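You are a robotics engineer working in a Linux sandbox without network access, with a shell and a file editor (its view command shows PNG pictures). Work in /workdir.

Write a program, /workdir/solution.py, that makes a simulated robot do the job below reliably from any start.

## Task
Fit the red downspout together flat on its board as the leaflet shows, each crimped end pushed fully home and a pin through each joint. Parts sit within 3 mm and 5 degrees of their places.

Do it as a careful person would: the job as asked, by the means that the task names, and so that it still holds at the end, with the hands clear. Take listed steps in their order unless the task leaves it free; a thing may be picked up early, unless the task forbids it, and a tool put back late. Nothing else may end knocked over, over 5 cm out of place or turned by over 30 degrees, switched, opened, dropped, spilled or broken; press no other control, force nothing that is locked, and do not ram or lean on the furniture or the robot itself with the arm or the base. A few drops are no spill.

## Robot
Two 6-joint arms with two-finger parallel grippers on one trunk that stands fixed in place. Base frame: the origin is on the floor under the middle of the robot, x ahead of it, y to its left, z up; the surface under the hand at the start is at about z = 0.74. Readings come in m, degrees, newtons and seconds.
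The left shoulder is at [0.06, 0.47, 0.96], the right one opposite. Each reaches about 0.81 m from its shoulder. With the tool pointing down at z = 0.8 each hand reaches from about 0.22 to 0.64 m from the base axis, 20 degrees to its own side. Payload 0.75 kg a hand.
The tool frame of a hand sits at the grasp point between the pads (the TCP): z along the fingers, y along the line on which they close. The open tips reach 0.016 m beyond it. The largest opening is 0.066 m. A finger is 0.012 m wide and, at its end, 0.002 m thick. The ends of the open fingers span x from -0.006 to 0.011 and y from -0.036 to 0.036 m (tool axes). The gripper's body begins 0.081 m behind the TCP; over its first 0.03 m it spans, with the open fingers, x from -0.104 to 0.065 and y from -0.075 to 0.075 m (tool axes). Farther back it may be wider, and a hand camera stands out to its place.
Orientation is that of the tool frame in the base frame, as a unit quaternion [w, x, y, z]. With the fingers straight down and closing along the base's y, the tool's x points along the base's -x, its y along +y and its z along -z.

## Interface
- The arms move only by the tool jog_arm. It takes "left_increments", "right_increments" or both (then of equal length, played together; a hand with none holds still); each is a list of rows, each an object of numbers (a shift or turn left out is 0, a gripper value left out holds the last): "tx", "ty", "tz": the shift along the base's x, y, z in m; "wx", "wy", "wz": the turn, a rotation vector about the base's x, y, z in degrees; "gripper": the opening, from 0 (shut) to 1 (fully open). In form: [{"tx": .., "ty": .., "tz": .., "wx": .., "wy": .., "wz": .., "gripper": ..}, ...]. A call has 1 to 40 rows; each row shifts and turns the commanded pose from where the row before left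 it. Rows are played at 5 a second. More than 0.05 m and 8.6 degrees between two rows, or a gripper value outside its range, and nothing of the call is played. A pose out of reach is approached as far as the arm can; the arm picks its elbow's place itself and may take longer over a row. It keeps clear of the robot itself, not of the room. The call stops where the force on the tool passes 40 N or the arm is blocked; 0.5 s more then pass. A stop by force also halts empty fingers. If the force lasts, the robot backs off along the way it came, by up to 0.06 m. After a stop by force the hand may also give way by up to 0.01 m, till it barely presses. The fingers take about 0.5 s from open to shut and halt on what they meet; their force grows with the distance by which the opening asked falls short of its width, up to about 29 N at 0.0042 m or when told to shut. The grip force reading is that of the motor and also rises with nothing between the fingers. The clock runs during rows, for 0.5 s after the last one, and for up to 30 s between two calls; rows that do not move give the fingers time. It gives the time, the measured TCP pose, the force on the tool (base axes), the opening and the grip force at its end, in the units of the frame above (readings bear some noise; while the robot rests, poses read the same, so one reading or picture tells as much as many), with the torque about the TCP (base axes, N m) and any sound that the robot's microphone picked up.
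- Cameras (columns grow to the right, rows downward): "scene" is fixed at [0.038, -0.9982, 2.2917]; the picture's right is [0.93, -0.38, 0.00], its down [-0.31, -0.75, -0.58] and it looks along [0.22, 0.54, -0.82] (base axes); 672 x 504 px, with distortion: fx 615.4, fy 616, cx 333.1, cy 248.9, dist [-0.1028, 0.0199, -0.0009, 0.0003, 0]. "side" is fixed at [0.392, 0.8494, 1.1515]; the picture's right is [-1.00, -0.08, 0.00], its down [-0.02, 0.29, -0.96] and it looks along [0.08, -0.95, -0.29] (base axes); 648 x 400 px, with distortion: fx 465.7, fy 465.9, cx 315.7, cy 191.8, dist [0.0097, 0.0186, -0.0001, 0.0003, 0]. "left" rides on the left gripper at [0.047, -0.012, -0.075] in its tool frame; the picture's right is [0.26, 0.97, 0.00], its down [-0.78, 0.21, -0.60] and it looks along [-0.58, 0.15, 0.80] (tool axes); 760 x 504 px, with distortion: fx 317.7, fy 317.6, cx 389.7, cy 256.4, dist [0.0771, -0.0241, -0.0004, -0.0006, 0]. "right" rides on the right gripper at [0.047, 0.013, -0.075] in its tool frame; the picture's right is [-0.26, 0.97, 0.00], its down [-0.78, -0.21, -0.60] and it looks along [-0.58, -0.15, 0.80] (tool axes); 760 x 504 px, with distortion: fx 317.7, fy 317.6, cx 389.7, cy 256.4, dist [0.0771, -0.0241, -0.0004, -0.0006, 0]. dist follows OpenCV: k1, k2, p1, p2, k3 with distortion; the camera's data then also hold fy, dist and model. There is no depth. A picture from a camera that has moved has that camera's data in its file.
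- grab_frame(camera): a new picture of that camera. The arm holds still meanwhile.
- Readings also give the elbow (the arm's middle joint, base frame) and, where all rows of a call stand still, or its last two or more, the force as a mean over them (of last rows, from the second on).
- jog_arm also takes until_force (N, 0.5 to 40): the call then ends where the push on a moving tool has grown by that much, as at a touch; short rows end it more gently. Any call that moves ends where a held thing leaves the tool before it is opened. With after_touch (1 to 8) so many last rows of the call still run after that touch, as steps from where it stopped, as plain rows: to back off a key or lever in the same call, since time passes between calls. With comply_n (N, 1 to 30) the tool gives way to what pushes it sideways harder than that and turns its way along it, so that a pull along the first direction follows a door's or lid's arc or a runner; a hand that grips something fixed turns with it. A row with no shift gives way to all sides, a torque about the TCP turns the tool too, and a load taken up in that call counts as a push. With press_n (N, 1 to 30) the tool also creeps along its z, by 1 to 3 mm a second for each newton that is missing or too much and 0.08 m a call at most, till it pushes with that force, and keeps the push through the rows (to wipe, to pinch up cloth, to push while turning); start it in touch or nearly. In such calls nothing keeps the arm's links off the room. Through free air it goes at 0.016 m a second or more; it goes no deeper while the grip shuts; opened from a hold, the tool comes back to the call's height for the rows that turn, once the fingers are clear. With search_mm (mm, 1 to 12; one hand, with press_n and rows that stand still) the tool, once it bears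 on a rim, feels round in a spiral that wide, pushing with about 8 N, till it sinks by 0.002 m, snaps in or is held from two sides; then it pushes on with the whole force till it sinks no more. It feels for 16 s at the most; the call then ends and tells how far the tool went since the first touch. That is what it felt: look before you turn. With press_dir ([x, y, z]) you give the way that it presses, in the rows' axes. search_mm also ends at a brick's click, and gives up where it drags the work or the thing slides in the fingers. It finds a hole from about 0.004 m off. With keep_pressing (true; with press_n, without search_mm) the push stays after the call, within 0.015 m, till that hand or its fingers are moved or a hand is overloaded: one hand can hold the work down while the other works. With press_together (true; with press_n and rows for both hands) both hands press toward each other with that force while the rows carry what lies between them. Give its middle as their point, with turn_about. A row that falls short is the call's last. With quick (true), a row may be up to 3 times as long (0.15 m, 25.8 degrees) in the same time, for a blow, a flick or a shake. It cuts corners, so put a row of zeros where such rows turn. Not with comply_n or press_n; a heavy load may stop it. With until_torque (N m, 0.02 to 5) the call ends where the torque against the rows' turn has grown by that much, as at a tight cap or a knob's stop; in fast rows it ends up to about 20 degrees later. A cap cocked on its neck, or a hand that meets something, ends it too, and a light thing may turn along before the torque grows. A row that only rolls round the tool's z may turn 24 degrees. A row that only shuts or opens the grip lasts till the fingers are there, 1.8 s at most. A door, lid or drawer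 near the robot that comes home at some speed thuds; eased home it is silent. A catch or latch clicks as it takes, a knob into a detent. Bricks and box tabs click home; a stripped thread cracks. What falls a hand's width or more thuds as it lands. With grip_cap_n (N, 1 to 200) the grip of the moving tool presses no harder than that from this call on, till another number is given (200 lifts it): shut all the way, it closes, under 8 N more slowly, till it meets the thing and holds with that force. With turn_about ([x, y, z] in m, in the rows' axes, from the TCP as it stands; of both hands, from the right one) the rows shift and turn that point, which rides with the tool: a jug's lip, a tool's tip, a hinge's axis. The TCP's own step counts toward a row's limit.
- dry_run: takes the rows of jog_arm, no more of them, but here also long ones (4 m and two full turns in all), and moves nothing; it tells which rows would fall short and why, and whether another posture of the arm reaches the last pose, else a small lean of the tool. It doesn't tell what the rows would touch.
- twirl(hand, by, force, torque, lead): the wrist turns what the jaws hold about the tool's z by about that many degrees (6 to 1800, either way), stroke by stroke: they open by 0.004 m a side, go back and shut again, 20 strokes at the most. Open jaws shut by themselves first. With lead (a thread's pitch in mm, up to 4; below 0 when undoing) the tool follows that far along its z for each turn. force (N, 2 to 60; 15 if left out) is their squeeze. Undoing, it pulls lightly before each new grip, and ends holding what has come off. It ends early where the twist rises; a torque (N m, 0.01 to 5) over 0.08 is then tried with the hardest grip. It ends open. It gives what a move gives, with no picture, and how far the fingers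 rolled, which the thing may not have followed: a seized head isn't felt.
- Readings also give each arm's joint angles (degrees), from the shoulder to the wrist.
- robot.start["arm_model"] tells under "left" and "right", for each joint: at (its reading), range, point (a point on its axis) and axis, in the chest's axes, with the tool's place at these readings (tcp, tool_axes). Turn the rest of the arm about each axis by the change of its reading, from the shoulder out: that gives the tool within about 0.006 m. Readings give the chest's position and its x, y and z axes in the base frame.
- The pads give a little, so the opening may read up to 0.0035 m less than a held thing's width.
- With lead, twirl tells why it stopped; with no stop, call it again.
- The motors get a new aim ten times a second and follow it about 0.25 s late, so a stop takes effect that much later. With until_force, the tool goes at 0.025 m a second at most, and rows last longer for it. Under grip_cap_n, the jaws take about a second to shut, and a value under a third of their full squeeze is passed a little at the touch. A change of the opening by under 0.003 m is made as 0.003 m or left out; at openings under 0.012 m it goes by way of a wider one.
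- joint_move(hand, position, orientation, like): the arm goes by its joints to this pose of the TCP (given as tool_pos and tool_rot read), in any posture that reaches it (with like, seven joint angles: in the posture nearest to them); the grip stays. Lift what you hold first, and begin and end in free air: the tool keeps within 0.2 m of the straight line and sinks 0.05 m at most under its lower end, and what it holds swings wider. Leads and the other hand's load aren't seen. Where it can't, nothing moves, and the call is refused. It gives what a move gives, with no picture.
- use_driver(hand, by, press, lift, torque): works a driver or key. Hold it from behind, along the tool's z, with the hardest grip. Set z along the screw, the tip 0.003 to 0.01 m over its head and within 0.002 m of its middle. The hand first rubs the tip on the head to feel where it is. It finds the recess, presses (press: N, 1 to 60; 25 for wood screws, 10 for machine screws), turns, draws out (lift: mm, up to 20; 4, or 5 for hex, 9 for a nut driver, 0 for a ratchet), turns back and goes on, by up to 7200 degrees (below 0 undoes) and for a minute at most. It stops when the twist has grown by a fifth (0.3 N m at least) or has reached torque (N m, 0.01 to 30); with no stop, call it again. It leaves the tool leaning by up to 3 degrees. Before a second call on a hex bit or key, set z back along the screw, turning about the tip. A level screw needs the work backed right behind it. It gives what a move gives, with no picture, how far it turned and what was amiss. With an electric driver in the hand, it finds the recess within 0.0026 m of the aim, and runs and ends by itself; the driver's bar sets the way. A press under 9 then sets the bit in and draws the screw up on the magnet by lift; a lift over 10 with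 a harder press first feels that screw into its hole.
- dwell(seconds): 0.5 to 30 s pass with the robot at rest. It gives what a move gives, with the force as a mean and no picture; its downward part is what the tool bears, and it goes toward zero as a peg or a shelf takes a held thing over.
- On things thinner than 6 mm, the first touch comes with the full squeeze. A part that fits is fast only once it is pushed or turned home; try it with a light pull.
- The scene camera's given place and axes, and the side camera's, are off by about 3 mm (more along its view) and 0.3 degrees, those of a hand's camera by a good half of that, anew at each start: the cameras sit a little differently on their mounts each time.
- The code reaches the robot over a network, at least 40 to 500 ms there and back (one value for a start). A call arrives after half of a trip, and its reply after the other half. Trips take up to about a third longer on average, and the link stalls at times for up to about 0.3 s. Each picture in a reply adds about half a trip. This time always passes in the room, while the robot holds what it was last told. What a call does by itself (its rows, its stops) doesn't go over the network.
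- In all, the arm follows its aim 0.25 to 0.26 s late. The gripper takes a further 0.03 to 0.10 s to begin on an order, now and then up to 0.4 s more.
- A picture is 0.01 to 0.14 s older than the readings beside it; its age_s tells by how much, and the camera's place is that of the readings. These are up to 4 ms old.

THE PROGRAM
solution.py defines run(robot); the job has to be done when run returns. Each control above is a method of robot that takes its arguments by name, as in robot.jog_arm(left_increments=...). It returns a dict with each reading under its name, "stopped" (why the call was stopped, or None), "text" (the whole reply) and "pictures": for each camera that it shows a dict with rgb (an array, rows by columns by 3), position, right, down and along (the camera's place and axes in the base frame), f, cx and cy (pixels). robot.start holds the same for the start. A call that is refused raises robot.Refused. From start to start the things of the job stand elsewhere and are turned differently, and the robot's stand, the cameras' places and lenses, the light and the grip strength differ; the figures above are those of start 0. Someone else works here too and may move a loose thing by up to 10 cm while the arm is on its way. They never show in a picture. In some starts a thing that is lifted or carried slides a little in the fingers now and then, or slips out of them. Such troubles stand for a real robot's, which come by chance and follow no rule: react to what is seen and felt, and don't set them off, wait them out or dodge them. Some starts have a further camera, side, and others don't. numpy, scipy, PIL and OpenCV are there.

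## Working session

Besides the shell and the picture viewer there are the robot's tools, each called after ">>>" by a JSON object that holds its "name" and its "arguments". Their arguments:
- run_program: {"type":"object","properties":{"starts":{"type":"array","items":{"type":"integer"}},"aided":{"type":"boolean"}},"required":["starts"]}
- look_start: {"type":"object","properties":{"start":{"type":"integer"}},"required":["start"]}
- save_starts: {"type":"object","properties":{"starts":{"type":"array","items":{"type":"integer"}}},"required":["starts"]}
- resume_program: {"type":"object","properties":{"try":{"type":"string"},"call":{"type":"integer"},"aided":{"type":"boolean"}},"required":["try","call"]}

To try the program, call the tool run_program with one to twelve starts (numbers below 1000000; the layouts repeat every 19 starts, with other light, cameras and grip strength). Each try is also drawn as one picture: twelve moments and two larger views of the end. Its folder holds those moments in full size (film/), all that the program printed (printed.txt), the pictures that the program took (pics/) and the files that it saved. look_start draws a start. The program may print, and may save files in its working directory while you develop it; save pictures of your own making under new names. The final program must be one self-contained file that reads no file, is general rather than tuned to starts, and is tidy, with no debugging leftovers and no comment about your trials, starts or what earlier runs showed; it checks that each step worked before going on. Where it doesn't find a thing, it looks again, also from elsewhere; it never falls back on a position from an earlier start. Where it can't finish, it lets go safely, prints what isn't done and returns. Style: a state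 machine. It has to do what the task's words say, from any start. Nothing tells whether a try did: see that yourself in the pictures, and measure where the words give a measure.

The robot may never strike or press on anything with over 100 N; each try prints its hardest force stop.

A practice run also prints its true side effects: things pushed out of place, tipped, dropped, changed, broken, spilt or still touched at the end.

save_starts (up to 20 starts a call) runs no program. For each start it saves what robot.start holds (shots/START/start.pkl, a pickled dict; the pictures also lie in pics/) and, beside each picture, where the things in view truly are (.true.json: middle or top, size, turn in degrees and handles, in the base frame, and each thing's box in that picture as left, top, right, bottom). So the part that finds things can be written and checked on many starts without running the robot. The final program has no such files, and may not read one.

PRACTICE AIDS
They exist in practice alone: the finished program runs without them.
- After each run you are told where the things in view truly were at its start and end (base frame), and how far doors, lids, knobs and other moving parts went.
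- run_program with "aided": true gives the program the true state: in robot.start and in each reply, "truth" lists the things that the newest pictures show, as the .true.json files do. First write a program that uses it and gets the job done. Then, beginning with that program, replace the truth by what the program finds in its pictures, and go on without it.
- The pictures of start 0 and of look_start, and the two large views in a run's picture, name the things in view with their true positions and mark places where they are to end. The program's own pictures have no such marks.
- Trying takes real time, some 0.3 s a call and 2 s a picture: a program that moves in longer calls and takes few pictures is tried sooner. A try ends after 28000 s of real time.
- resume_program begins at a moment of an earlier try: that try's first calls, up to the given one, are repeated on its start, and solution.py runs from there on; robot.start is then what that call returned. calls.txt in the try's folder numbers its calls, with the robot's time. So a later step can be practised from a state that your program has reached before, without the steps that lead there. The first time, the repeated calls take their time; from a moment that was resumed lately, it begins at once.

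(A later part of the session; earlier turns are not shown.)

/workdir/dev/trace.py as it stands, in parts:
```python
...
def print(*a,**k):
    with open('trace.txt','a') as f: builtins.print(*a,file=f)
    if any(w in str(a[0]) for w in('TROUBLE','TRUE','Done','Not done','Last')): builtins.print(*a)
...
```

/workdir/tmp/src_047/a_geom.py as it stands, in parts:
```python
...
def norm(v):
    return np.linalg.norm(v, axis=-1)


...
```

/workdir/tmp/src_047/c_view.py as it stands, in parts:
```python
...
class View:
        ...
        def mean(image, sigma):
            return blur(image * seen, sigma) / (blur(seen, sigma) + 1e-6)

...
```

View /workdir/tmp/a.png

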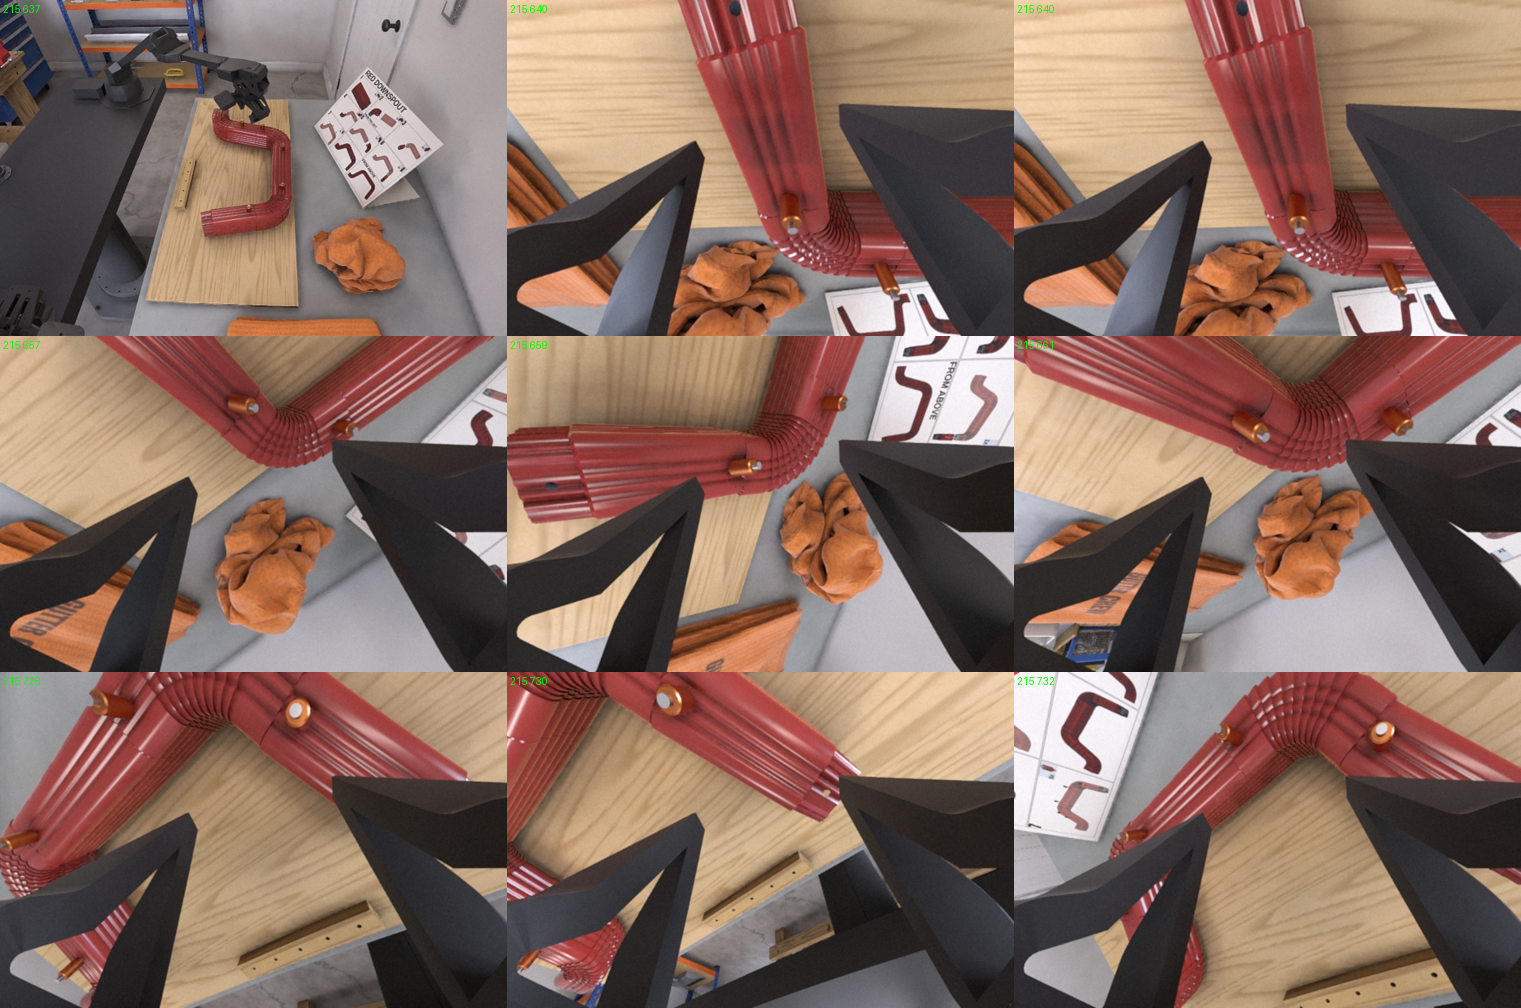

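```bash
cd /workdir; for n in 201 203 205; do echo == $n; sed -n '/forcing/,$p' runs/047_start$n/trace.txt | grep -v "seen\|standing\|tops" | cut -c1-230 | head -14; done; for n in 201 203 205 210 211 212 213 214 215 216; do echo $n $(grep -c STRAIGHTEN runs/047_start$n/trace.txt) $(grep "     skew" runs/047_start$n/trace.txt | awk '{printf "%s/%s ",$2,$3}'); grep "     true" runs/047_start$n/trace.txt | tail -1 | cut -c1-150; done
```

```text
== 201
  TRUE forcing a shift
523 [2370s] SHIFT A left lean0 tw0 tilt0 w57/66 lift0.0 cost5.9 [  0.511   0.202 343.455]->[  0.522   0.213 343.455]
     held 532 [ 1.  -0.   1.1] [ 0.1 -0.3 -0. ] 0.0563
536 [2448s] SURVEY 
  located True B[1.4 0.  1. ] S[ 0.6 -0.9 -0.1] A[-3.1 -1.   2.4] L[-3.9  0.7  0.2] C[ 3.2  2.5 -3. ] M[-0.7  0.4 -0.3] p[-0.2 -0.3  0.3]
583 [2658s] MEASURE 
     seam M C [0.3 1.2 2. ] gap 1.9
589 [2694s] PUSH M right lean0 tw0 tilt0 w57/66 lift0.0 cost0.1 [  0.515  -0.158 194.442]->[  0.515  -0.156 192.394]
     held 594 [ 0.4 -0.   0.9] [ 0.1 -0.1 -0. ] 0.0559
       slide 2.0/-0.2/2/z0.0 -1.9/1.3/0/z1.9
598 [2734s] MEASURE 
     seam M C [ 2.6  0.5 -2.7] gap 1.5
604 [2750s] PUSH M right lean0 tw0 tilt0 w57/66 lift0.0 cost0.1 [  0.519  -0.158 191.581]->[  0.521  -0.157 194.259]
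     held 609 [-1.2 -0.   0.7] [-0.3  0.2 -0. ] 0.056
== 203
  TRUE forcing a shift
497 [2361s] SHIFT B left lean12 tw0 tilt0 w57/66 lift0.0 cost2.0 [  0.381   0.276 -88.707]->[  0.392   0.265 -88.707]
     held 506 [-0.  -0.2  0.2] [-0.   0.2  0. ] 0.056
510 [2442s] SURVEY 
  located True B[ 1.6 -1.2  1.3] S[ 1.2 -0.8  0.3] A[ 4.9  1.4 -3.2] L[2.7 1.9 0.3] C[ 1.7  3.1 -1.5] M[-2.2  0.1  0.4] p[-1.8 -0.4  1.1]
557 [2659s] MEASURE 
     seam M C [-1.5  0.6  1.9] gap 0.0
563 [2694s] CARRY p left lean-25 tw0 tilt-0 w13/28 lift0.028 cost0.4 [  0.469  -0.001 156.   ]->[  0.47    0.012 100.   ]
     held 572 [-2.5  0.   0. ] [0.2 0.6 0. ] 0.0119
579 [2758s] PIN M right lean35 tw0 [ 0.472  0.011 99.   ]
     held 586 [ 0.1 -0.  -0. ] [-0.4 -0.4  0. ] 0.0117
       sink 604 True tip [24.7 -0.1 27.7] aim [-0.1 -0.1] [-0.1  0.5  3.4] [0.5 1.  1.4] [ 0.1  0.5 -1.2] [ 0.1 -0.2 -8.3] [  1.    0.4 -13.9] [  1.4   0.8 -14. ]
608 [2891s] INSPECT 
     skew 6.6 10.8 A[-2.1 -0.6  2.8] S[-5.  -4.2  2.7] B[-7.4 -7.8  2.3] C[-2.4  0.8 -2.1] M[-4.1  5.1 -2.5] L [  0.6125   0.0629 268.6282] kinks [-2.8  0.   0.4 -2.1 -0.5]
== 205
  TRUE forcing a shift
522 [2620s] SHIFT S left lean25 tw0 tilt0 w57/66 lift0.0 cost1.5 [  0.499   0.065 -15.864]->[  0.499   0.081 -15.864]
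     held 531 [ 1.6 -0.   3.6] [-0.3 -0.3  0. ] 0.0557
535 [2705s] SURVEY 
  located True B[0.6 0.3 0.5] S[ 1.4 -0.7  0.1] A[-0.1 -0.8  1.5] L[-1.9  0.7 -0.3] C[0.5 0.9 0.3] M[-1.4  0.5  0. ] p[-0.3 -0.1  0.1]
583 [2880s] MEASURE 
     seam M C [ 2.6 -0.1 -2. ] gap 1.4
589 [2912s] PUSH M right lean0 tw0 tilt0 w57/66 lift0.0 cost0.1 [  0.579  -0.313 194.417]->[  0.581  -0.312 196.368]
     held 595 [-0.8  0.  -0.7] [-0.1  0.1 -0. ] 0.056
       slide 1.4/-0.6/-2/z0.0 -2.2/-1.7/-0/z1.0
599 [2955s] MEASURE 
     seam M C [ 0.9 -0.3 -0.7] gap 0.0
605 [2973s] CARRY p right lean-25 tw0 tilt20 w13/28 lift0.028 cost3.5 [  0.572  -0.012 165.   ]->[  0.489  -0.05  120.   ]
     held 611 [ 0.7  0.  -0.1] [-0.5 -0.   0. ] 0.0115
201 2 2.1/7.2 2.7/1.8 0.9/1.6
     true         A[-0.4  0.7  0.2] S[-1.2  0.9 -0.3] B[-1.7  1.6 -0.1] C[-0.8 -0.1 -0.4] M[-1.5 -0.2  0.1] L [  0.5976   0.1136 -91.8973] kinks [-0.2
203 5 6.6/10.8 4.3/10.8 3.5/5.6 3.3/4.2 2.0/3.0 1.9/1.5
     true         A[-0.5  0.3  0.6] S[-0.8  0.3 -0.5] B[-0.7  0.9 -0.2] C[-0.7  0.2 -0.6] M[-2.   1.1 -0.4] L [  0.6017   0.0571 -91.7747] kinks [-0.6
205 0 2.1/1.7
     true         A[ 0.2  1.  -0.3] S[ 0.2  1.5 -0.3] B[ 0.6  3.1 -1.3] C[-0.2 -0.5  0.1] M[-0.6 -2.1  0.9] L [  0.6412  -0.0389 -89.8923] kinks [ 0.3
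210 2 2.7/7.8 1.0/7.8 0.8/2.1
     true         A[-0.4  0.5  0.4] S[-1.4  0.2 -0.6] B[-1.7  1.5 -0.7] C[-0.6 -0.1 -0.1] M[-1.5 -0.6  0.2] L [  0.596    0.0656 -90.2776] kinks [-0.4
211 2 7.2/5.5 1.7/3.7 1.8/1.2
     true         A[-0.3 -0.1  0.5] S[-0.4 -0.9  0.4] B[-0.8 -0.9  0.2] C[ 0.  -0.4  0.1] M[-0.2 -2.4  1.5] L [  0.6433   0.1609 -88.3487] kinks [-0.5
212 3 2.1/5.2 3.5/2.1 15.0/1.1 2.4/1.1
     true         A[ 0.1  0.7 -0.4] S[ 0.1  0.8 -0.2] B[ 0.2  1.2 -0.5] C[-0.7  0.3 -0.9] M[-2.   0.3  0.4] L [  0.6435   0.0106 -91.5128] kinks [ 0.4
213 3 2.1/3.2 3.3/3.5 1.8/2.7 1.8/0.8
     true         A[ 0.1  0.8 -0. ] S[-0.1  0.5  1. ] B[-0.9  0.   0.1] C[-0.6 -0.4 -0.6] M[-1.5  0.4 -0.6] L [  0.5787  -0.0355 -89.1532] kinks [ 0. 
214 0 1.2/1.6
     true         A[-0.5  0.7  0.7] S[-1.5  0.4 -0.9] B[-0.9  2.5 -2. ] C[ 0.  -0.  -0.1] M[0.2 0.2 0.1] L [  0.6366   0.0093 -87.9788] kinks [-0.7  1
215 4 2.7/5.8 4.1/4.8 15.6/7.9 15.6/8.1 5.1/1.6
     true         A[ 0.3  0.9 -0.1] S[0.1 1.2 0.2] B[-0.7  1.   0.3] C[ 0.3 -0.8  0.3] M[ 0.3 -6.1  4.2] L [  0.6524   0.172  -92.3312] kinks [ 0.1 -0
216 0 2.1/0.8
     true         A[-0.2  0.3 -0.1] S[-0.4  0.5 -0.2] B[-1.   0.3  0.8] C[-0.3  0.3 -0.3] M[-0.5  1.  -0.1] L [  0.5898   0.0591 -89.8877] kinks [ 0.1
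```

```bash
cd /workdir; sed -n '/INSPECT/,$p' runs/047_start212/trace.txt | grep -v "standing" | cut -c1-260 | sed -n '14,44p'; grep -h "STRAIGHTEN M" -A9 runs/04[57]_*/trace.txt | grep "STRAIGHTEN M\|nudge\|tilts" | sed 's/true.*kinks//' | cut -c1-240
```

```text
     seen 748 C[-0.8  0.4  0.7] moved[-0.1  0.1  0. ] M[-0.5  0.6 -0.7] moved[ 0.  -0.1  0. ]
     tops C[ 0.2 -0. ] L[-0.   0.3] A[ 0.1 -0.1] S[0.1 0. ] M[-0.1 -0.2] gaps -0.0 0.3 0.5 0.8 0.9 moved B[-0.2  0.9  0.2] S[-0.2  0.5 -0. ] A[-0.4  0.4  0.3] L[0.6 1.5 0.2] C[ 0.5  0.  -0.1] M[ 0.1  0.3 -0. ]
     skew 3.5 2.1 A[ 0.4  0.2 -0.6] S[ 0.6  1.  -0.5] B[ 0.7  2.  -0.7] C[-1.2 -0.2 -1. ] M[-3.   1.7 -1.3] L [  0.6477   0.0185 269.5605] kinks [ 0.6 -0.1  0.2 -1.  -0.2]
     true         A[ 0.3  0.4 -0.5] S[ 0.3  0.9 -0.6] B[-0.2  1.9 -0.5] C[-1.5 -0.4 -1.3] M[-2.5  1.1 -0.7] L [  0.6428   0.0112 -91.3459] kinks [ 0.5  0.1 -0.  -1.3  0.7] tilts [0, 0, 0, 0, 0]
749 [3186s] STRAIGHTEN M right lean0 tw0 tilt0 w57/66 lift0.0 cost0.1 [  0.576  -0.25  193.302]->[  0.579  -0.251 194.56 ]
     seen 751 M[-1.2  1.2 -0.6] moved[-0.8  0.2  0.1]
       nudge o-3.3/2.1/z-0.4/-1.1 o-3.3/2.0/z-0.3/-1.1 o-1.1/-1.3/z-0.5/0.1 o-0.9/-1.2/z-0.4/0.1 o-0.1/-0.9/z-0.3/0.1 o0.6/-0.3/z0.3/0.0 o-1.3/0.8/z0.5/-0.2 o0.5/0.2/z0.5/-0.1 o1.0/0.3/z-0.2/-0.1 o1.0/-0.2/z-0.1/0.0 o-1.1/0.1/z0.2/-0.1 o0.5/0.1/z-0.1/-0.0 S0.9
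769 [3260s] INSPECT 
     seen 775 C[-0.6  0.5  1. ] moved[ 0.1 -0.1  0. ] M[-1.2  1.  -0.7] moved[ 0.1 -0.  -0. ]
     seen 779 L[-0.4  0.1  0.3] moved[ 0.  0. -0.]
     seen 788 A[ 3.  -0.5 -0.7] moved[ 0.1 -0.  -0.1] S[ 0.8 -0.6  0.2] moved[ 0.  -0.2  0.2] B[ 0.8  1.1 -0. ] moved[-0.   0.1 -0.1]
     tops C[ 11.2 -10. ] L[ 0.3 -0.1] A[-0.   0.4] S[-0.1 -0. ] M[-0.1  0.1] gaps 0.7 0.6 0.4 0.3 0.6 moved B[-0.5  0.3  0.1] S[0.9 0.4 0.6] A[-0.1  1.   0.6] L[ 0.8  0.5 -0. ] C[ 0.5 -1.3 -1.5] M[-0.1 -0.4  0.1]
     skew 15.0 1.1 A[ 0.2  0.8 -0.3] S[-0.2  1.1  0.5] B[-0.5  0.9 -0.2] C[-0.9  0.1 -0.8] M[-1.9  0.3  0.1] L [  0.6489   0.0177 269.2463] kinks [ 0.3 -0.7  0.7 -0.8  0.9]
     true         A[ 0.   1.  -0.4] S[-0.1  1.  -0.1] B[-0.   1.3 -0.4] C[-0.5 -0.  -0.5] M[-1.5 -0.5  0.5] L [  0.6435   0.0102 -91.6138] kinks [ 0.4 -0.3  0.3 -0.5  1. ] tilts [25, 0, 0, 0, 0]
789 [3327s] STRAIGHTEN M right lean0 tw0 tilt0 w57/66 lift0.0 cost0.1 [  0.577  -0.251 194.381]->[  0.579  -0.251 194.246]
     seen 792 M[-2.1  1.  -0.3] moved[-0.9  0.5  0.3]
       nudge o-2.6/1.6/z-1.5/0.3 o-2.6/1.6/z-1.4/0.3 o-1.6/0.3/z-0.1/-0.1 o-1.6/0.3/z0.0/-0.1 o-0.5/-0.6/z-0.2/0.0 o0.9/-0.2/z-0.1/-0.0 o0.2/0.2/z0.3/-0.1 S0.2/0.6/z0.4/-0.1 S-0.0/0.9/z0.4/-0.2 o-0.1/1.1/z0.5/-0.3
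806 [3383s] INSPECT 
     seen 812 C[-0.5  0.7  0.7] moved[-0.2  0.1 -0.1] M[-1.2  1.1 -0.5] moved[ 0.1 -0.1  0. ]
     seen 816 L[1.4 0.5 0.2] moved[ 0.   0.1 -0. ]
     seen 825 A[ 3.5 -0.6 -0.7] moved[ 0.  -0.1 -0. ] S[ 1.7 -1.2  0.4] moved[ 0.  -0.3  0.2] B[ 1.2  1.2 -0.1] moved[ 0. -0. -0.]
     tops C[0.1 0.1] L[ 0.2 -0.2] A[0.  0.3] S[-0.1 -0. ] M[-0.2 -0. ] gaps 0.5 0.7 0.4 0.0 0.9 moved B[-0.6  0.3  0.1] S[0.2 0.7 0.6] A[-0.4  1.1  0.6] L[-0.   0.5  0.1] C[ 1.3 -1.  -1.2] M[ 0.2 -0.  -0. ]
     skew 2.4 1.1 A[ 0.4  0.7 -0.5] S[0.  1.1 0.7] B[-0.3  0.8 -0.3] C[-1.   0.5 -0.9] M[-2.3  0.6  0.2] L [  0.6489   0.0177 269.3139] kinks [ 0.5 -1.1  1.  -0.9  1.1]
     true         A[ 0.1  0.7 -0.4] S[ 0.1  0.8 -0.2] B[ 0.2  1.2 -0.5] C[-0.7  0.3 -0.9] M[-2.   0.3  0.4] L [  0.6435   0.0106 -91.5128] kinks [ 0.4 -0.3  0.3 -0.9  1.3] tilts [0, 0, 0, 0, 0]
826 [3446s] LEAVE 
Trouble on the way: a part is not where it was.
Done: all five joints are pushed home and pinned; the parts lie within 2.4 mm of their places.
655 [2904s] STRAIGHTEN M right lean0 tw0 tilt0 w57/66 lift0.0 cost0.1 [  0.575  -0.264 194.305]->[  0.576  -0.266 195.916]
       nudge o-0.4/4.0/z-0.5/-1.4 o-0.6/4.0/z-0.4/-1.4 o0.8/-1.1/z0.5/-0.2 o0.8/-1.0/z0.5/-0.2 o0.8/0.5/z0.6/-0.2 o0.7/0.0/z0.3/-0.2 o0.0/-0.5/z-0.0/-0.1 o0.2/0.3/z0.1/-0.2 S0.2/0.7/z0.2/-0.2 S0.5/0.6/z0.2/-0.1 o1.2/0.2/z0.3/-0.1
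815 [3490s] STRAIGHTEN M right lean0 tw0 tilt0 w57/66 lift0.0 cost0.1 [  0.583  -0.25  192.96 ]->[  0.589  -0.253 195.829]
       nudge o-4.8/7.7/z-0.1/-2.4 o-4.8/7.6/z-0.1/-2.4 o-0.0/1.6/z1.2/0.2 o-0.0/1.6/z1.3/0.2 o-0.2/0.9/z-0.4/0.1 o-0.6/0.1/z0.0/0.2 o0.2/-0.2/z0.4/0.3 S0.3/0.2/z0.9/0.4 S0.4/-0.7/z1.0/0.4 o0.3/0.3/z1.1/0.3
888 [3806s] STRAIGHTEN M right lean0 tw0 tilt0 w57/66 lift0.0 cost0.1 [  0.584  -0.253 193.903]->[  0.586  -0.254 195.435]
       nudge o-1.5/5.1/z-0.1/-1.6 o-1.1/5.0/z-0.0/-1.6 o-0.1/0.7/z1.0/-0.1 o-0.2/0.7/z1.1/-0.1 o0.0/-0.1/z0.1/-0.1 S-0.1/0.1/z0.4/-0.1 S1.0/-0.1/z0.5/-0.1 o1.0/-0.0/z0.6/-0.1
527 [2549s] STRAIGHTEN M right lean0 tw0 tilt0 w57/66 lift0.0 cost0.1 [  0.517  -0.217 192.108]->[  0.52   -0.219 193.634]
       nudge o-2.6/5.5/z-0.4/-1.4 o-2.5/5.6/z-0.2/-1.5 o1.5/2.1/z0.8/-0.1 o1.6/2.0/z0.9/-0.1 o-0.7/-0.0/z-1.0/0.1 o-0.0/0.7/z-0.6/0.0 o0.7/-0.0/z-0.1/0.2 o-0.0/0.0/z-0.1/0.1 S-0.4/-0.3/z0.1/0.2 S-0.5/-0.2/z0.3/0.1 o-0.5/0.4/z1.0/0.1
709 [3010s] STRAIGHTEN M right lean0 tw0 tilt0 w57/66 lift0.0 cost0.1 [  0.52   -0.312 192.944]->[  0.521  -0.312 194.314]
       nudge o0.7/2.1/z0.6/-1.7 o0.7/2.0/z0.6/-1.6 o0.2/-1.3/z0.9/0.1 o0.4/-1.3/z1.0/0.1 o0.5/-0.2/z-1.7/-0.1 o1.2/0.5/z-0.7/-0.2 o1.1/0.7/z1.3/-0.3 o-0.3/-0.4/z0.4/-0.4 o-1.6/0.0/z0.4/-0.1 o-0.5/-0.3/z0.1/-0.1 o1.1/0.4/z0.2/-0.3 o0.7/-0.2/
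720 [3220s] STRAIGHTEN M right lean0 tw0 tilt0 w57/66 lift0.0 cost0.1 [  0.519  -0.155 192.455]->[  0.521  -0.156 193.055]
       nudge o-2.6/2.5/z0.1/-0.5 o-2.5/2.5/z0.2/-0.5 o-0.8/0.5/z0.7/0.0 o-0.7/0.6/z0.8/0.0 o-0.6/0.2/z-0.2/0.0 o0.7/0.8/z1.3/0.0 o0.7/0.2/z-0.3/0.0 o1.4/0.1/z-0.0/0.1 o0.5/0.2/z-0.8/-0.0 o-1.6/-1.0/z-0.4/0.0 o0.8/0.3/z-0.2/0.1 o-0.7/0.1/z0.
634 [2973s] STRAIGHTEN M right lean0 tw0 tilt0 w57/66 lift0.0 cost0.1 [  0.536  -0.203 191.08 ]->[  0.539  -0.205 193.628]
       nudge o-3.0/5.0/z0.2/-2.7 o-2.4/6.0/z0.3/-2.8 o1.2/0.4/z2.6/0.3 o1.2/0.4/z2.6/0.3 o-0.9/0.6/z0.7/0.1 o0.5/-0.2/z-2.1/0.1 o1.3/0.6/z-0.3/0.0 o-0.0/0.1/z-1.2/0.1 S0.0/-0.1/z-1.1/0.1 S0.2/0.3/z-1.0/0.1 o0.4/0.9/z-0.9/-0.0
670 [3112s] STRAIGHTEN M right lean0 tw0 tilt0 w57/66 lift0.0 cost0.1 [  0.536  -0.203 193.825]->[  0.54   -0.205 193.695]
       nudge o-1.7/2.7/z0.3/-0.0 o-1.8/2.7/z0.4/-0.0 o0.5/0.3/z1.1/-0.1 o1.2/-0.1/z1.3/0.1 o-1.1/-0.1/z-0.4/-0.1 o1.0/0.4/z-0.1/0.1 o-0.4/-0.0/z-0.2/0.1 S-0.9/0.2/z0.0/0.0 S-0.9/0.2/z0.0/-0.0 o-0.9/0.8/z0.2/0.0
705 [3281s] STRAIGHTEN M right lean0 tw0 tilt0 w57/66 lift0.0 cost0.1 [  0.534  -0.206 192.982]->[  0.537  -0.207 193.559]
       nudge o-2.4/0.9/z-0.5/-0.6 o-2.2/1.3/z-0.5/-0.7 o1.1/1.0/z0.6/0.1 o1.1/0.9/z0.7/-0.0 o-0.1/0.1/z0.4/0.1 S0.1/0.3/z0.4/0.1 S-0.1/0.4/z0.5/0.1 o-0.0/0.6/z0.5/0.1
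624 [3217s] STRAIGHTEN M right lean0 tw0 tilt0 w57/66 lift0.0 cost0.1 [  0.519  -0.204 193.145]->[  0.521  -0.205 194.127]
       nudge o-0.7/2.9/z-0.3/-1.1 o-1.6/2.3/z0.1/-1.1 o-0.5/-1.1/z-0.0/-0.2 o-0.4/-1.0/z0.2/-0.2 o0.6/-0.6/z0.3/-0.2 o0.1/-0.5/z0.4/-0.2 o-0.1/1.1/z-0.6/-0.4 o0.2/0.0/z0.0/-0.2 S1.1/-0.1/z0.3/-0.2 S0.5/-0.3/z0.5/-0.2 o1.5/-0.2/z2.2/-0.1
658 [3105s] STRAIGHTEN M right lean0 tw0 tilt0 w57/66 lift0.0 cost0.1 [  0.585  -0.113 195.47 ]->[  0.591  -0.114 197.57 ]
       nudge o-5.3/5.5/z0.6/-2.3 o-5.2/5.8/z0.7/-2.3 o-0.5/0.7/z-1.5/0.2 o-0.6/0.7/z-1.5/0.1 o0.0/0.0/z-1.1/0.0 S-0.6/-0.2/z-0.8/0.0 S-0.3/-0.1/z-0.9/0.0 o0.4/0.6/z-1.4/0.0
749 [3186s] STRAIGHTEN M right lean0 tw0 tilt0 w57/66 lift0.0 cost0.1 [  0.576  -0.25  193.302]->[  0.579  -0.251 194.56 ]
       nudge o-3.3/2.1/z-0.4/-1.1 o-3.3/2.0/z-0.3/-1.1 o-1.1/-1.3/z-0.5/0.1 o-0.9/-1.2/z-0.4/0.1 o-0.1/-0.9/z-0.3/0.1 o0.6/-0.3/z0.3/0.0 o-1.3/0.8/z0.5/-0.2 o0.5/0.2/z0.5/-0.1 o1.0/0.3/z-0.2/-0.1 o1.0/-0.2/z-0.1/0.0 o-1.1/0.1/z0.2/-0.1 o0.5
789 [3327s] STRAIGHTEN M right lean0 tw0 tilt0 w57/66 lift0.0 cost0.1 [  0.577  -0.251 194.381]->[  0.579  -0.251 194.246]
       nudge o-2.6/1.6/z-1.5/0.3 o-2.6/1.6/z-1.4/0.3 o-1.6/0.3/z-0.1/-0.1 o-1.6/0.3/z0.0/-0.1 o-0.5/-0.6/z-0.2/0.0 o0.9/-0.2/z-0.1/-0.0 o0.2/0.2/z0.3/-0.1 S0.2/0.6/z0.4/-0.1 S-0.0/0.9/z0.4/-0.2 o-0.1/1.1/z0.5/-0.3
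648 [2908s] STRAIGHTEN M right lean0 tw0 tilt0 w57/66 lift0.0 cost0.1 [  0.514  -0.306 194.628]->[  0.517  -0.306 195.549]
       nudge o-3.5/1.9/z-1.1/-0.9 o-2.5/1.9/z-1.3/-0.9 o2.0/0.1/z0.6/-0.2 o1.9/0.2/z0.5/-0.2 o-0.5/-0.3/z-0.2/-0.2 o-0.9/-0.2/z-0.1/-0.3 o-0.9/-0.3/z0.0/-0.3 o-0.6/-0.2/z0.1/-0.3 o1.7/0.4/z0.1/-0.4 o-0.0/0.3/z0.3/-0.5 S1.0/0.4/z0.2/-0.1 S1.
595 [2840s] STRAIGHTEN M right lean0 tw0 tilt0 w57/66 lift0.0 cost0.1 [  0.56   -0.086 192.917]->[  0.562  -0.087 193.833]
       nudge o1.5/3.8/z8.4/-1.2 o1.6/3.8/z8.5/-1.2 o3.8/1.3/z5.8/-0.2 o3.7/1.2/z5.7/-0.2 o-1.8/-0.4/z1.2/-0.2 o-1.0/-0.6/z-0.4/-0.1 o1.9/0.7/z1.5/-0.1 o-2.8/-1.0/z-3.0/-0.2 o1.0/-0.0/z1.3/-0.1 o1.4/0.8/z3.2/-0.1 o1.4/0.8/z2.1/-0.1 o-0.6/-0.
637 [2987s] STRAIGHTEN M right lean0 tw0 tilt0 w57/66 lift0.0 cost0.1 [  0.559  -0.086 193.137]->[  0.562  -0.087 194.044]
       nudge o-0.7/4.6/z3.1/-1.0 o-0.8/4.6/z3.1/-1.0 o0.6/-0.0/z3.1/-0.0 o0.6/0.1/z3.2/-0.0 o-0.5/0.1/z1.5/-0.0 o0.4/-0.1/z-0.2/0.0 o1.5/0.3/z0.9/0.1 o-0.2/-0.1/z0.8/0.1 S0.0/0.2/z1.0/0.2 S-0.3/0.3/z2.7/0.0 o0.8/0.8/z3.2/0.1
675 [3137s] STRAIGHTEN M right lean0 tw0 tilt0 w57/66 lift0.0 cost0.1 [  0.567  -0.088 196.942]->[  0.566  -0.086 193.339]
       nudge
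```

```bash
cd /workdir; python - <<'E'
import re,glob,numpy as np
np.set_printoptions(precision=2,suppress=True,linewidth=200)
E=[];T=[];N=[]
for f in sorted(glob.glob('runs/04[57]_*/trace.txt')):
    t=open(f).read()
    for m in re.finditer(r'skew (\S+) (\S+) (A\[.*?\] S\[.*?\] B\[.*?\] C\[.*?\] M\[.*?\]).*\n\s+true\s+(A\[.*?\] S\[.*?\] B\[.*?\] C\[.*?\] M\[.*?\]).*tilts (.*)',t):
        g=lambda s:np.array([list(map(float,x.split())) for x in re.findall(r'\[(.*?)\]',s)])
        if max(eval(m[5]))<3: E.append(g(m[3]));T.append(g(m[4]));N.append(f[5:17])
E,T=np.array(E),np.array(T); D=E-T
print(len(D)); print('mean\n',D.mean(0)); print('std\n',D.std(0))
last=[i for i in range(len(N)) if i==len(N)-1 or N[i+1]!=N[i]]
for i in last: print(N[i],'est B',E[i,2],'true B',T[i,2],'| est M',E[i,4],'true M',T[i,4],'| true max %.1f'%np.linalg.norm(T[i,:,:2],axis=1).max())
print('true mean',T[last].mean(0))
E
```

```text
49
mean
 [[ 0.04 -0.15  0.02]
 [-0.02 -0.21 -0.04]
 [-0.02 -0.47  0.26]
 [ 0.04  0.01 -0.02]
 [ 0.05  0.19 -0.18]]
std
 [[0.39 0.38 0.44]
 [0.77 0.54 0.45]
 [0.94 0.89 0.36]
 [0.59 0.32 0.46]
 [0.82 0.65 0.35]]
045_start154 est B [-0.4  0.2 -0.1] true B [ 0.9  0.6 -0. ] | est M [-0.6  1.8 -1.1] true M [-1.5  1.3 -0.7] | true max 2.0
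045_start157 est B [ 1.8  1.6 -0.5] true B [ 1.2  2.  -1. ] | est M [ 0.3  0.  -0.6] true M [ 0.5 -1.1  0. ] | true max 2.3
045_start159 est B [-0.   0.4  1. ] true B [0.1 2.1 0.3] | est M [-0.7  0.5 -0.6] true M [-1.3  1.1 -0.7] | true max 2.4
045_start160 est B [-0.4  0.9  0.1] true B [-0.1  1.3 -0. ] | est M [-0.9  0.4 -0.6] true M [-0.5  0.7 -0.8] | true max 1.3
045_start161 est B [-1.9  0.5  0.3] true B [-0.8  1.  -0.5] | est M [ 0.3 -2.1  1.4] true M [-0.5 -2.   1.4] | true max 2.1
045_start162 est B [-0.9 -0.3  0.8] true B [-2.1 -0.8  0.6] | est M [-1.1 -0.5  0.8] true M [-0.8 -0.6  0.8] | true max 2.2
045_start163 est B [-1.6 -1.4 -0.2] true B [-0.4 -0.4 -0.7] | est M [ 0.  -0.1 -0.4] true M [-1.   0.8 -0.6] | true max 1.3
045_start166 est B [-1.1  0.   0.6] true B [-0.9  0.1  0.3] | est M [-0.3  0.6 -0.2] true M [-0.4  0.6  0.1] | true max 0.9
045_start170 est B [-1.  -0.9  0.5] true B [-1.5 -1.6  0.8] | est M [-0.4 -1.7 -0.2] true M [ 0.6 -2.1  0.1] | true max 2.2
047_start201 est B [-1.5  0.5  0.5] true B [-1.7  1.6 -0.1] | est M [-0.7 -0.5  0.2] true M [-1.5 -0.2  0.1] | true max 2.3
047_start203 est B [-1.4  0.5  0.5] true B [-0.7  0.9 -0.2] | est M [-1.7  0.8 -0.2] true M [-2.   1.1 -0.4] | true max 2.3
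047_start205 est B [-0.5  1.6 -0.7] true B [ 0.6  3.1 -1.3] | est M [ 0.6 -2.   0.6] true M [-0.6 -2.1  0.9] | true max 3.2
047_start210 est B [-2.1  0.2 -0.7] true B [-1.7  1.5 -0.7] | est M [-0.7 -0.4  0.4] true M [-1.5 -0.6  0.2] | true max 2.3
047_start211 est B [-0.8 -0.8  0.2] true B [-0.8 -0.9  0.2] | est M [-0.4 -1.7  1.5] true M [-0.2 -2.4  1.5] | true max 2.4
047_start212 est B [-0.3  0.8 -0.3] true B [ 0.2  1.2 -0.5] | est M [-2.3  0.6  0.2] true M [-2.   0.3  0.4] | true max 2.0
047_start213 est B [-0.3 -0.1  0.5] true B [-0.9  0.   0.1] | est M [-1.6  0.9 -1. ] true M [-1.5  0.4 -0.6] | true max 1.6
047_start214 est B [ 0.1  1.6 -1.6] true B [-0.9  2.5 -2. ] | est M [ 0.4  1.1 -0.8] true M [0.2 0.2 0.1] | true max 2.7
047_start215 est B [-3.8 -2.8  1.8] true B [-2.  -2.   1.3] | est M [-3.3  2.5 -0.9] true M [-2.8  1.6 -0.7] | true max 3.2
047_start216 est B [-0.5  0.7  0.6] true B [-1.   0.3  0.8] | est M [-1.1  1.8 -0.4] true M [-0.5  1.  -0.1] | true max 1.1
true mean [[-0.09  0.45  0.13]
 [-0.35  0.39  0.05]
 [-0.66  0.66 -0.14]
 [-0.33 -0.12 -0.24]
 [-0.91 -0.11  0.05]]
```

```bash
cd /workdir && ls && wc -l src/*.py && diff -rq src tmp/src_047; cat dev/mk.sh; cat tmp/hook_shift.py
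```

```text
__pycache__
dev
pics
runs
shots
solution.py
src
start0
tmp
    83 src/a_geom.py
    73 src/b_arm.py
   199 src/c_view.py
   146 src/d_hand.py
   133 src/e_kit.py
   327 src/f_find.py
   236 src/g_plan.py
   319 src/h_moves.py
    71 src/i_route.py
   591 src/j_job.py
  2178 total
#!/bin/bash
# usage: mk.sh [python lines appended]
cd /workdir; cat src/[a-y]_*.py dev/devkit.py dev/trace.py > solution.py; for l in "$@"; do echo "$l" >> solution.py; done; python -m py_compile solution.py
def EXPERIMENT(j,robot):
    marks=[(0.392,-0.312),(0.311,-0.355),(0.452,-0.383)]
    force=[any(norm(np.array(t['centre'][:2])-m)<.002 for t in (robot.truth or []) if 'medium' in t['name'] for m in marks)]
    old=Planner.pin
    def pin(s,index):
        if force[0] and index==5 and s.parts is j.parts:
            force[0]=False; print('  TRUE forcing a shift'); return None
        return old(s,index)
    Planner.pin=pin
    j.run(State.SURVEY)
    robot.grab_frame(camera='scene')
```

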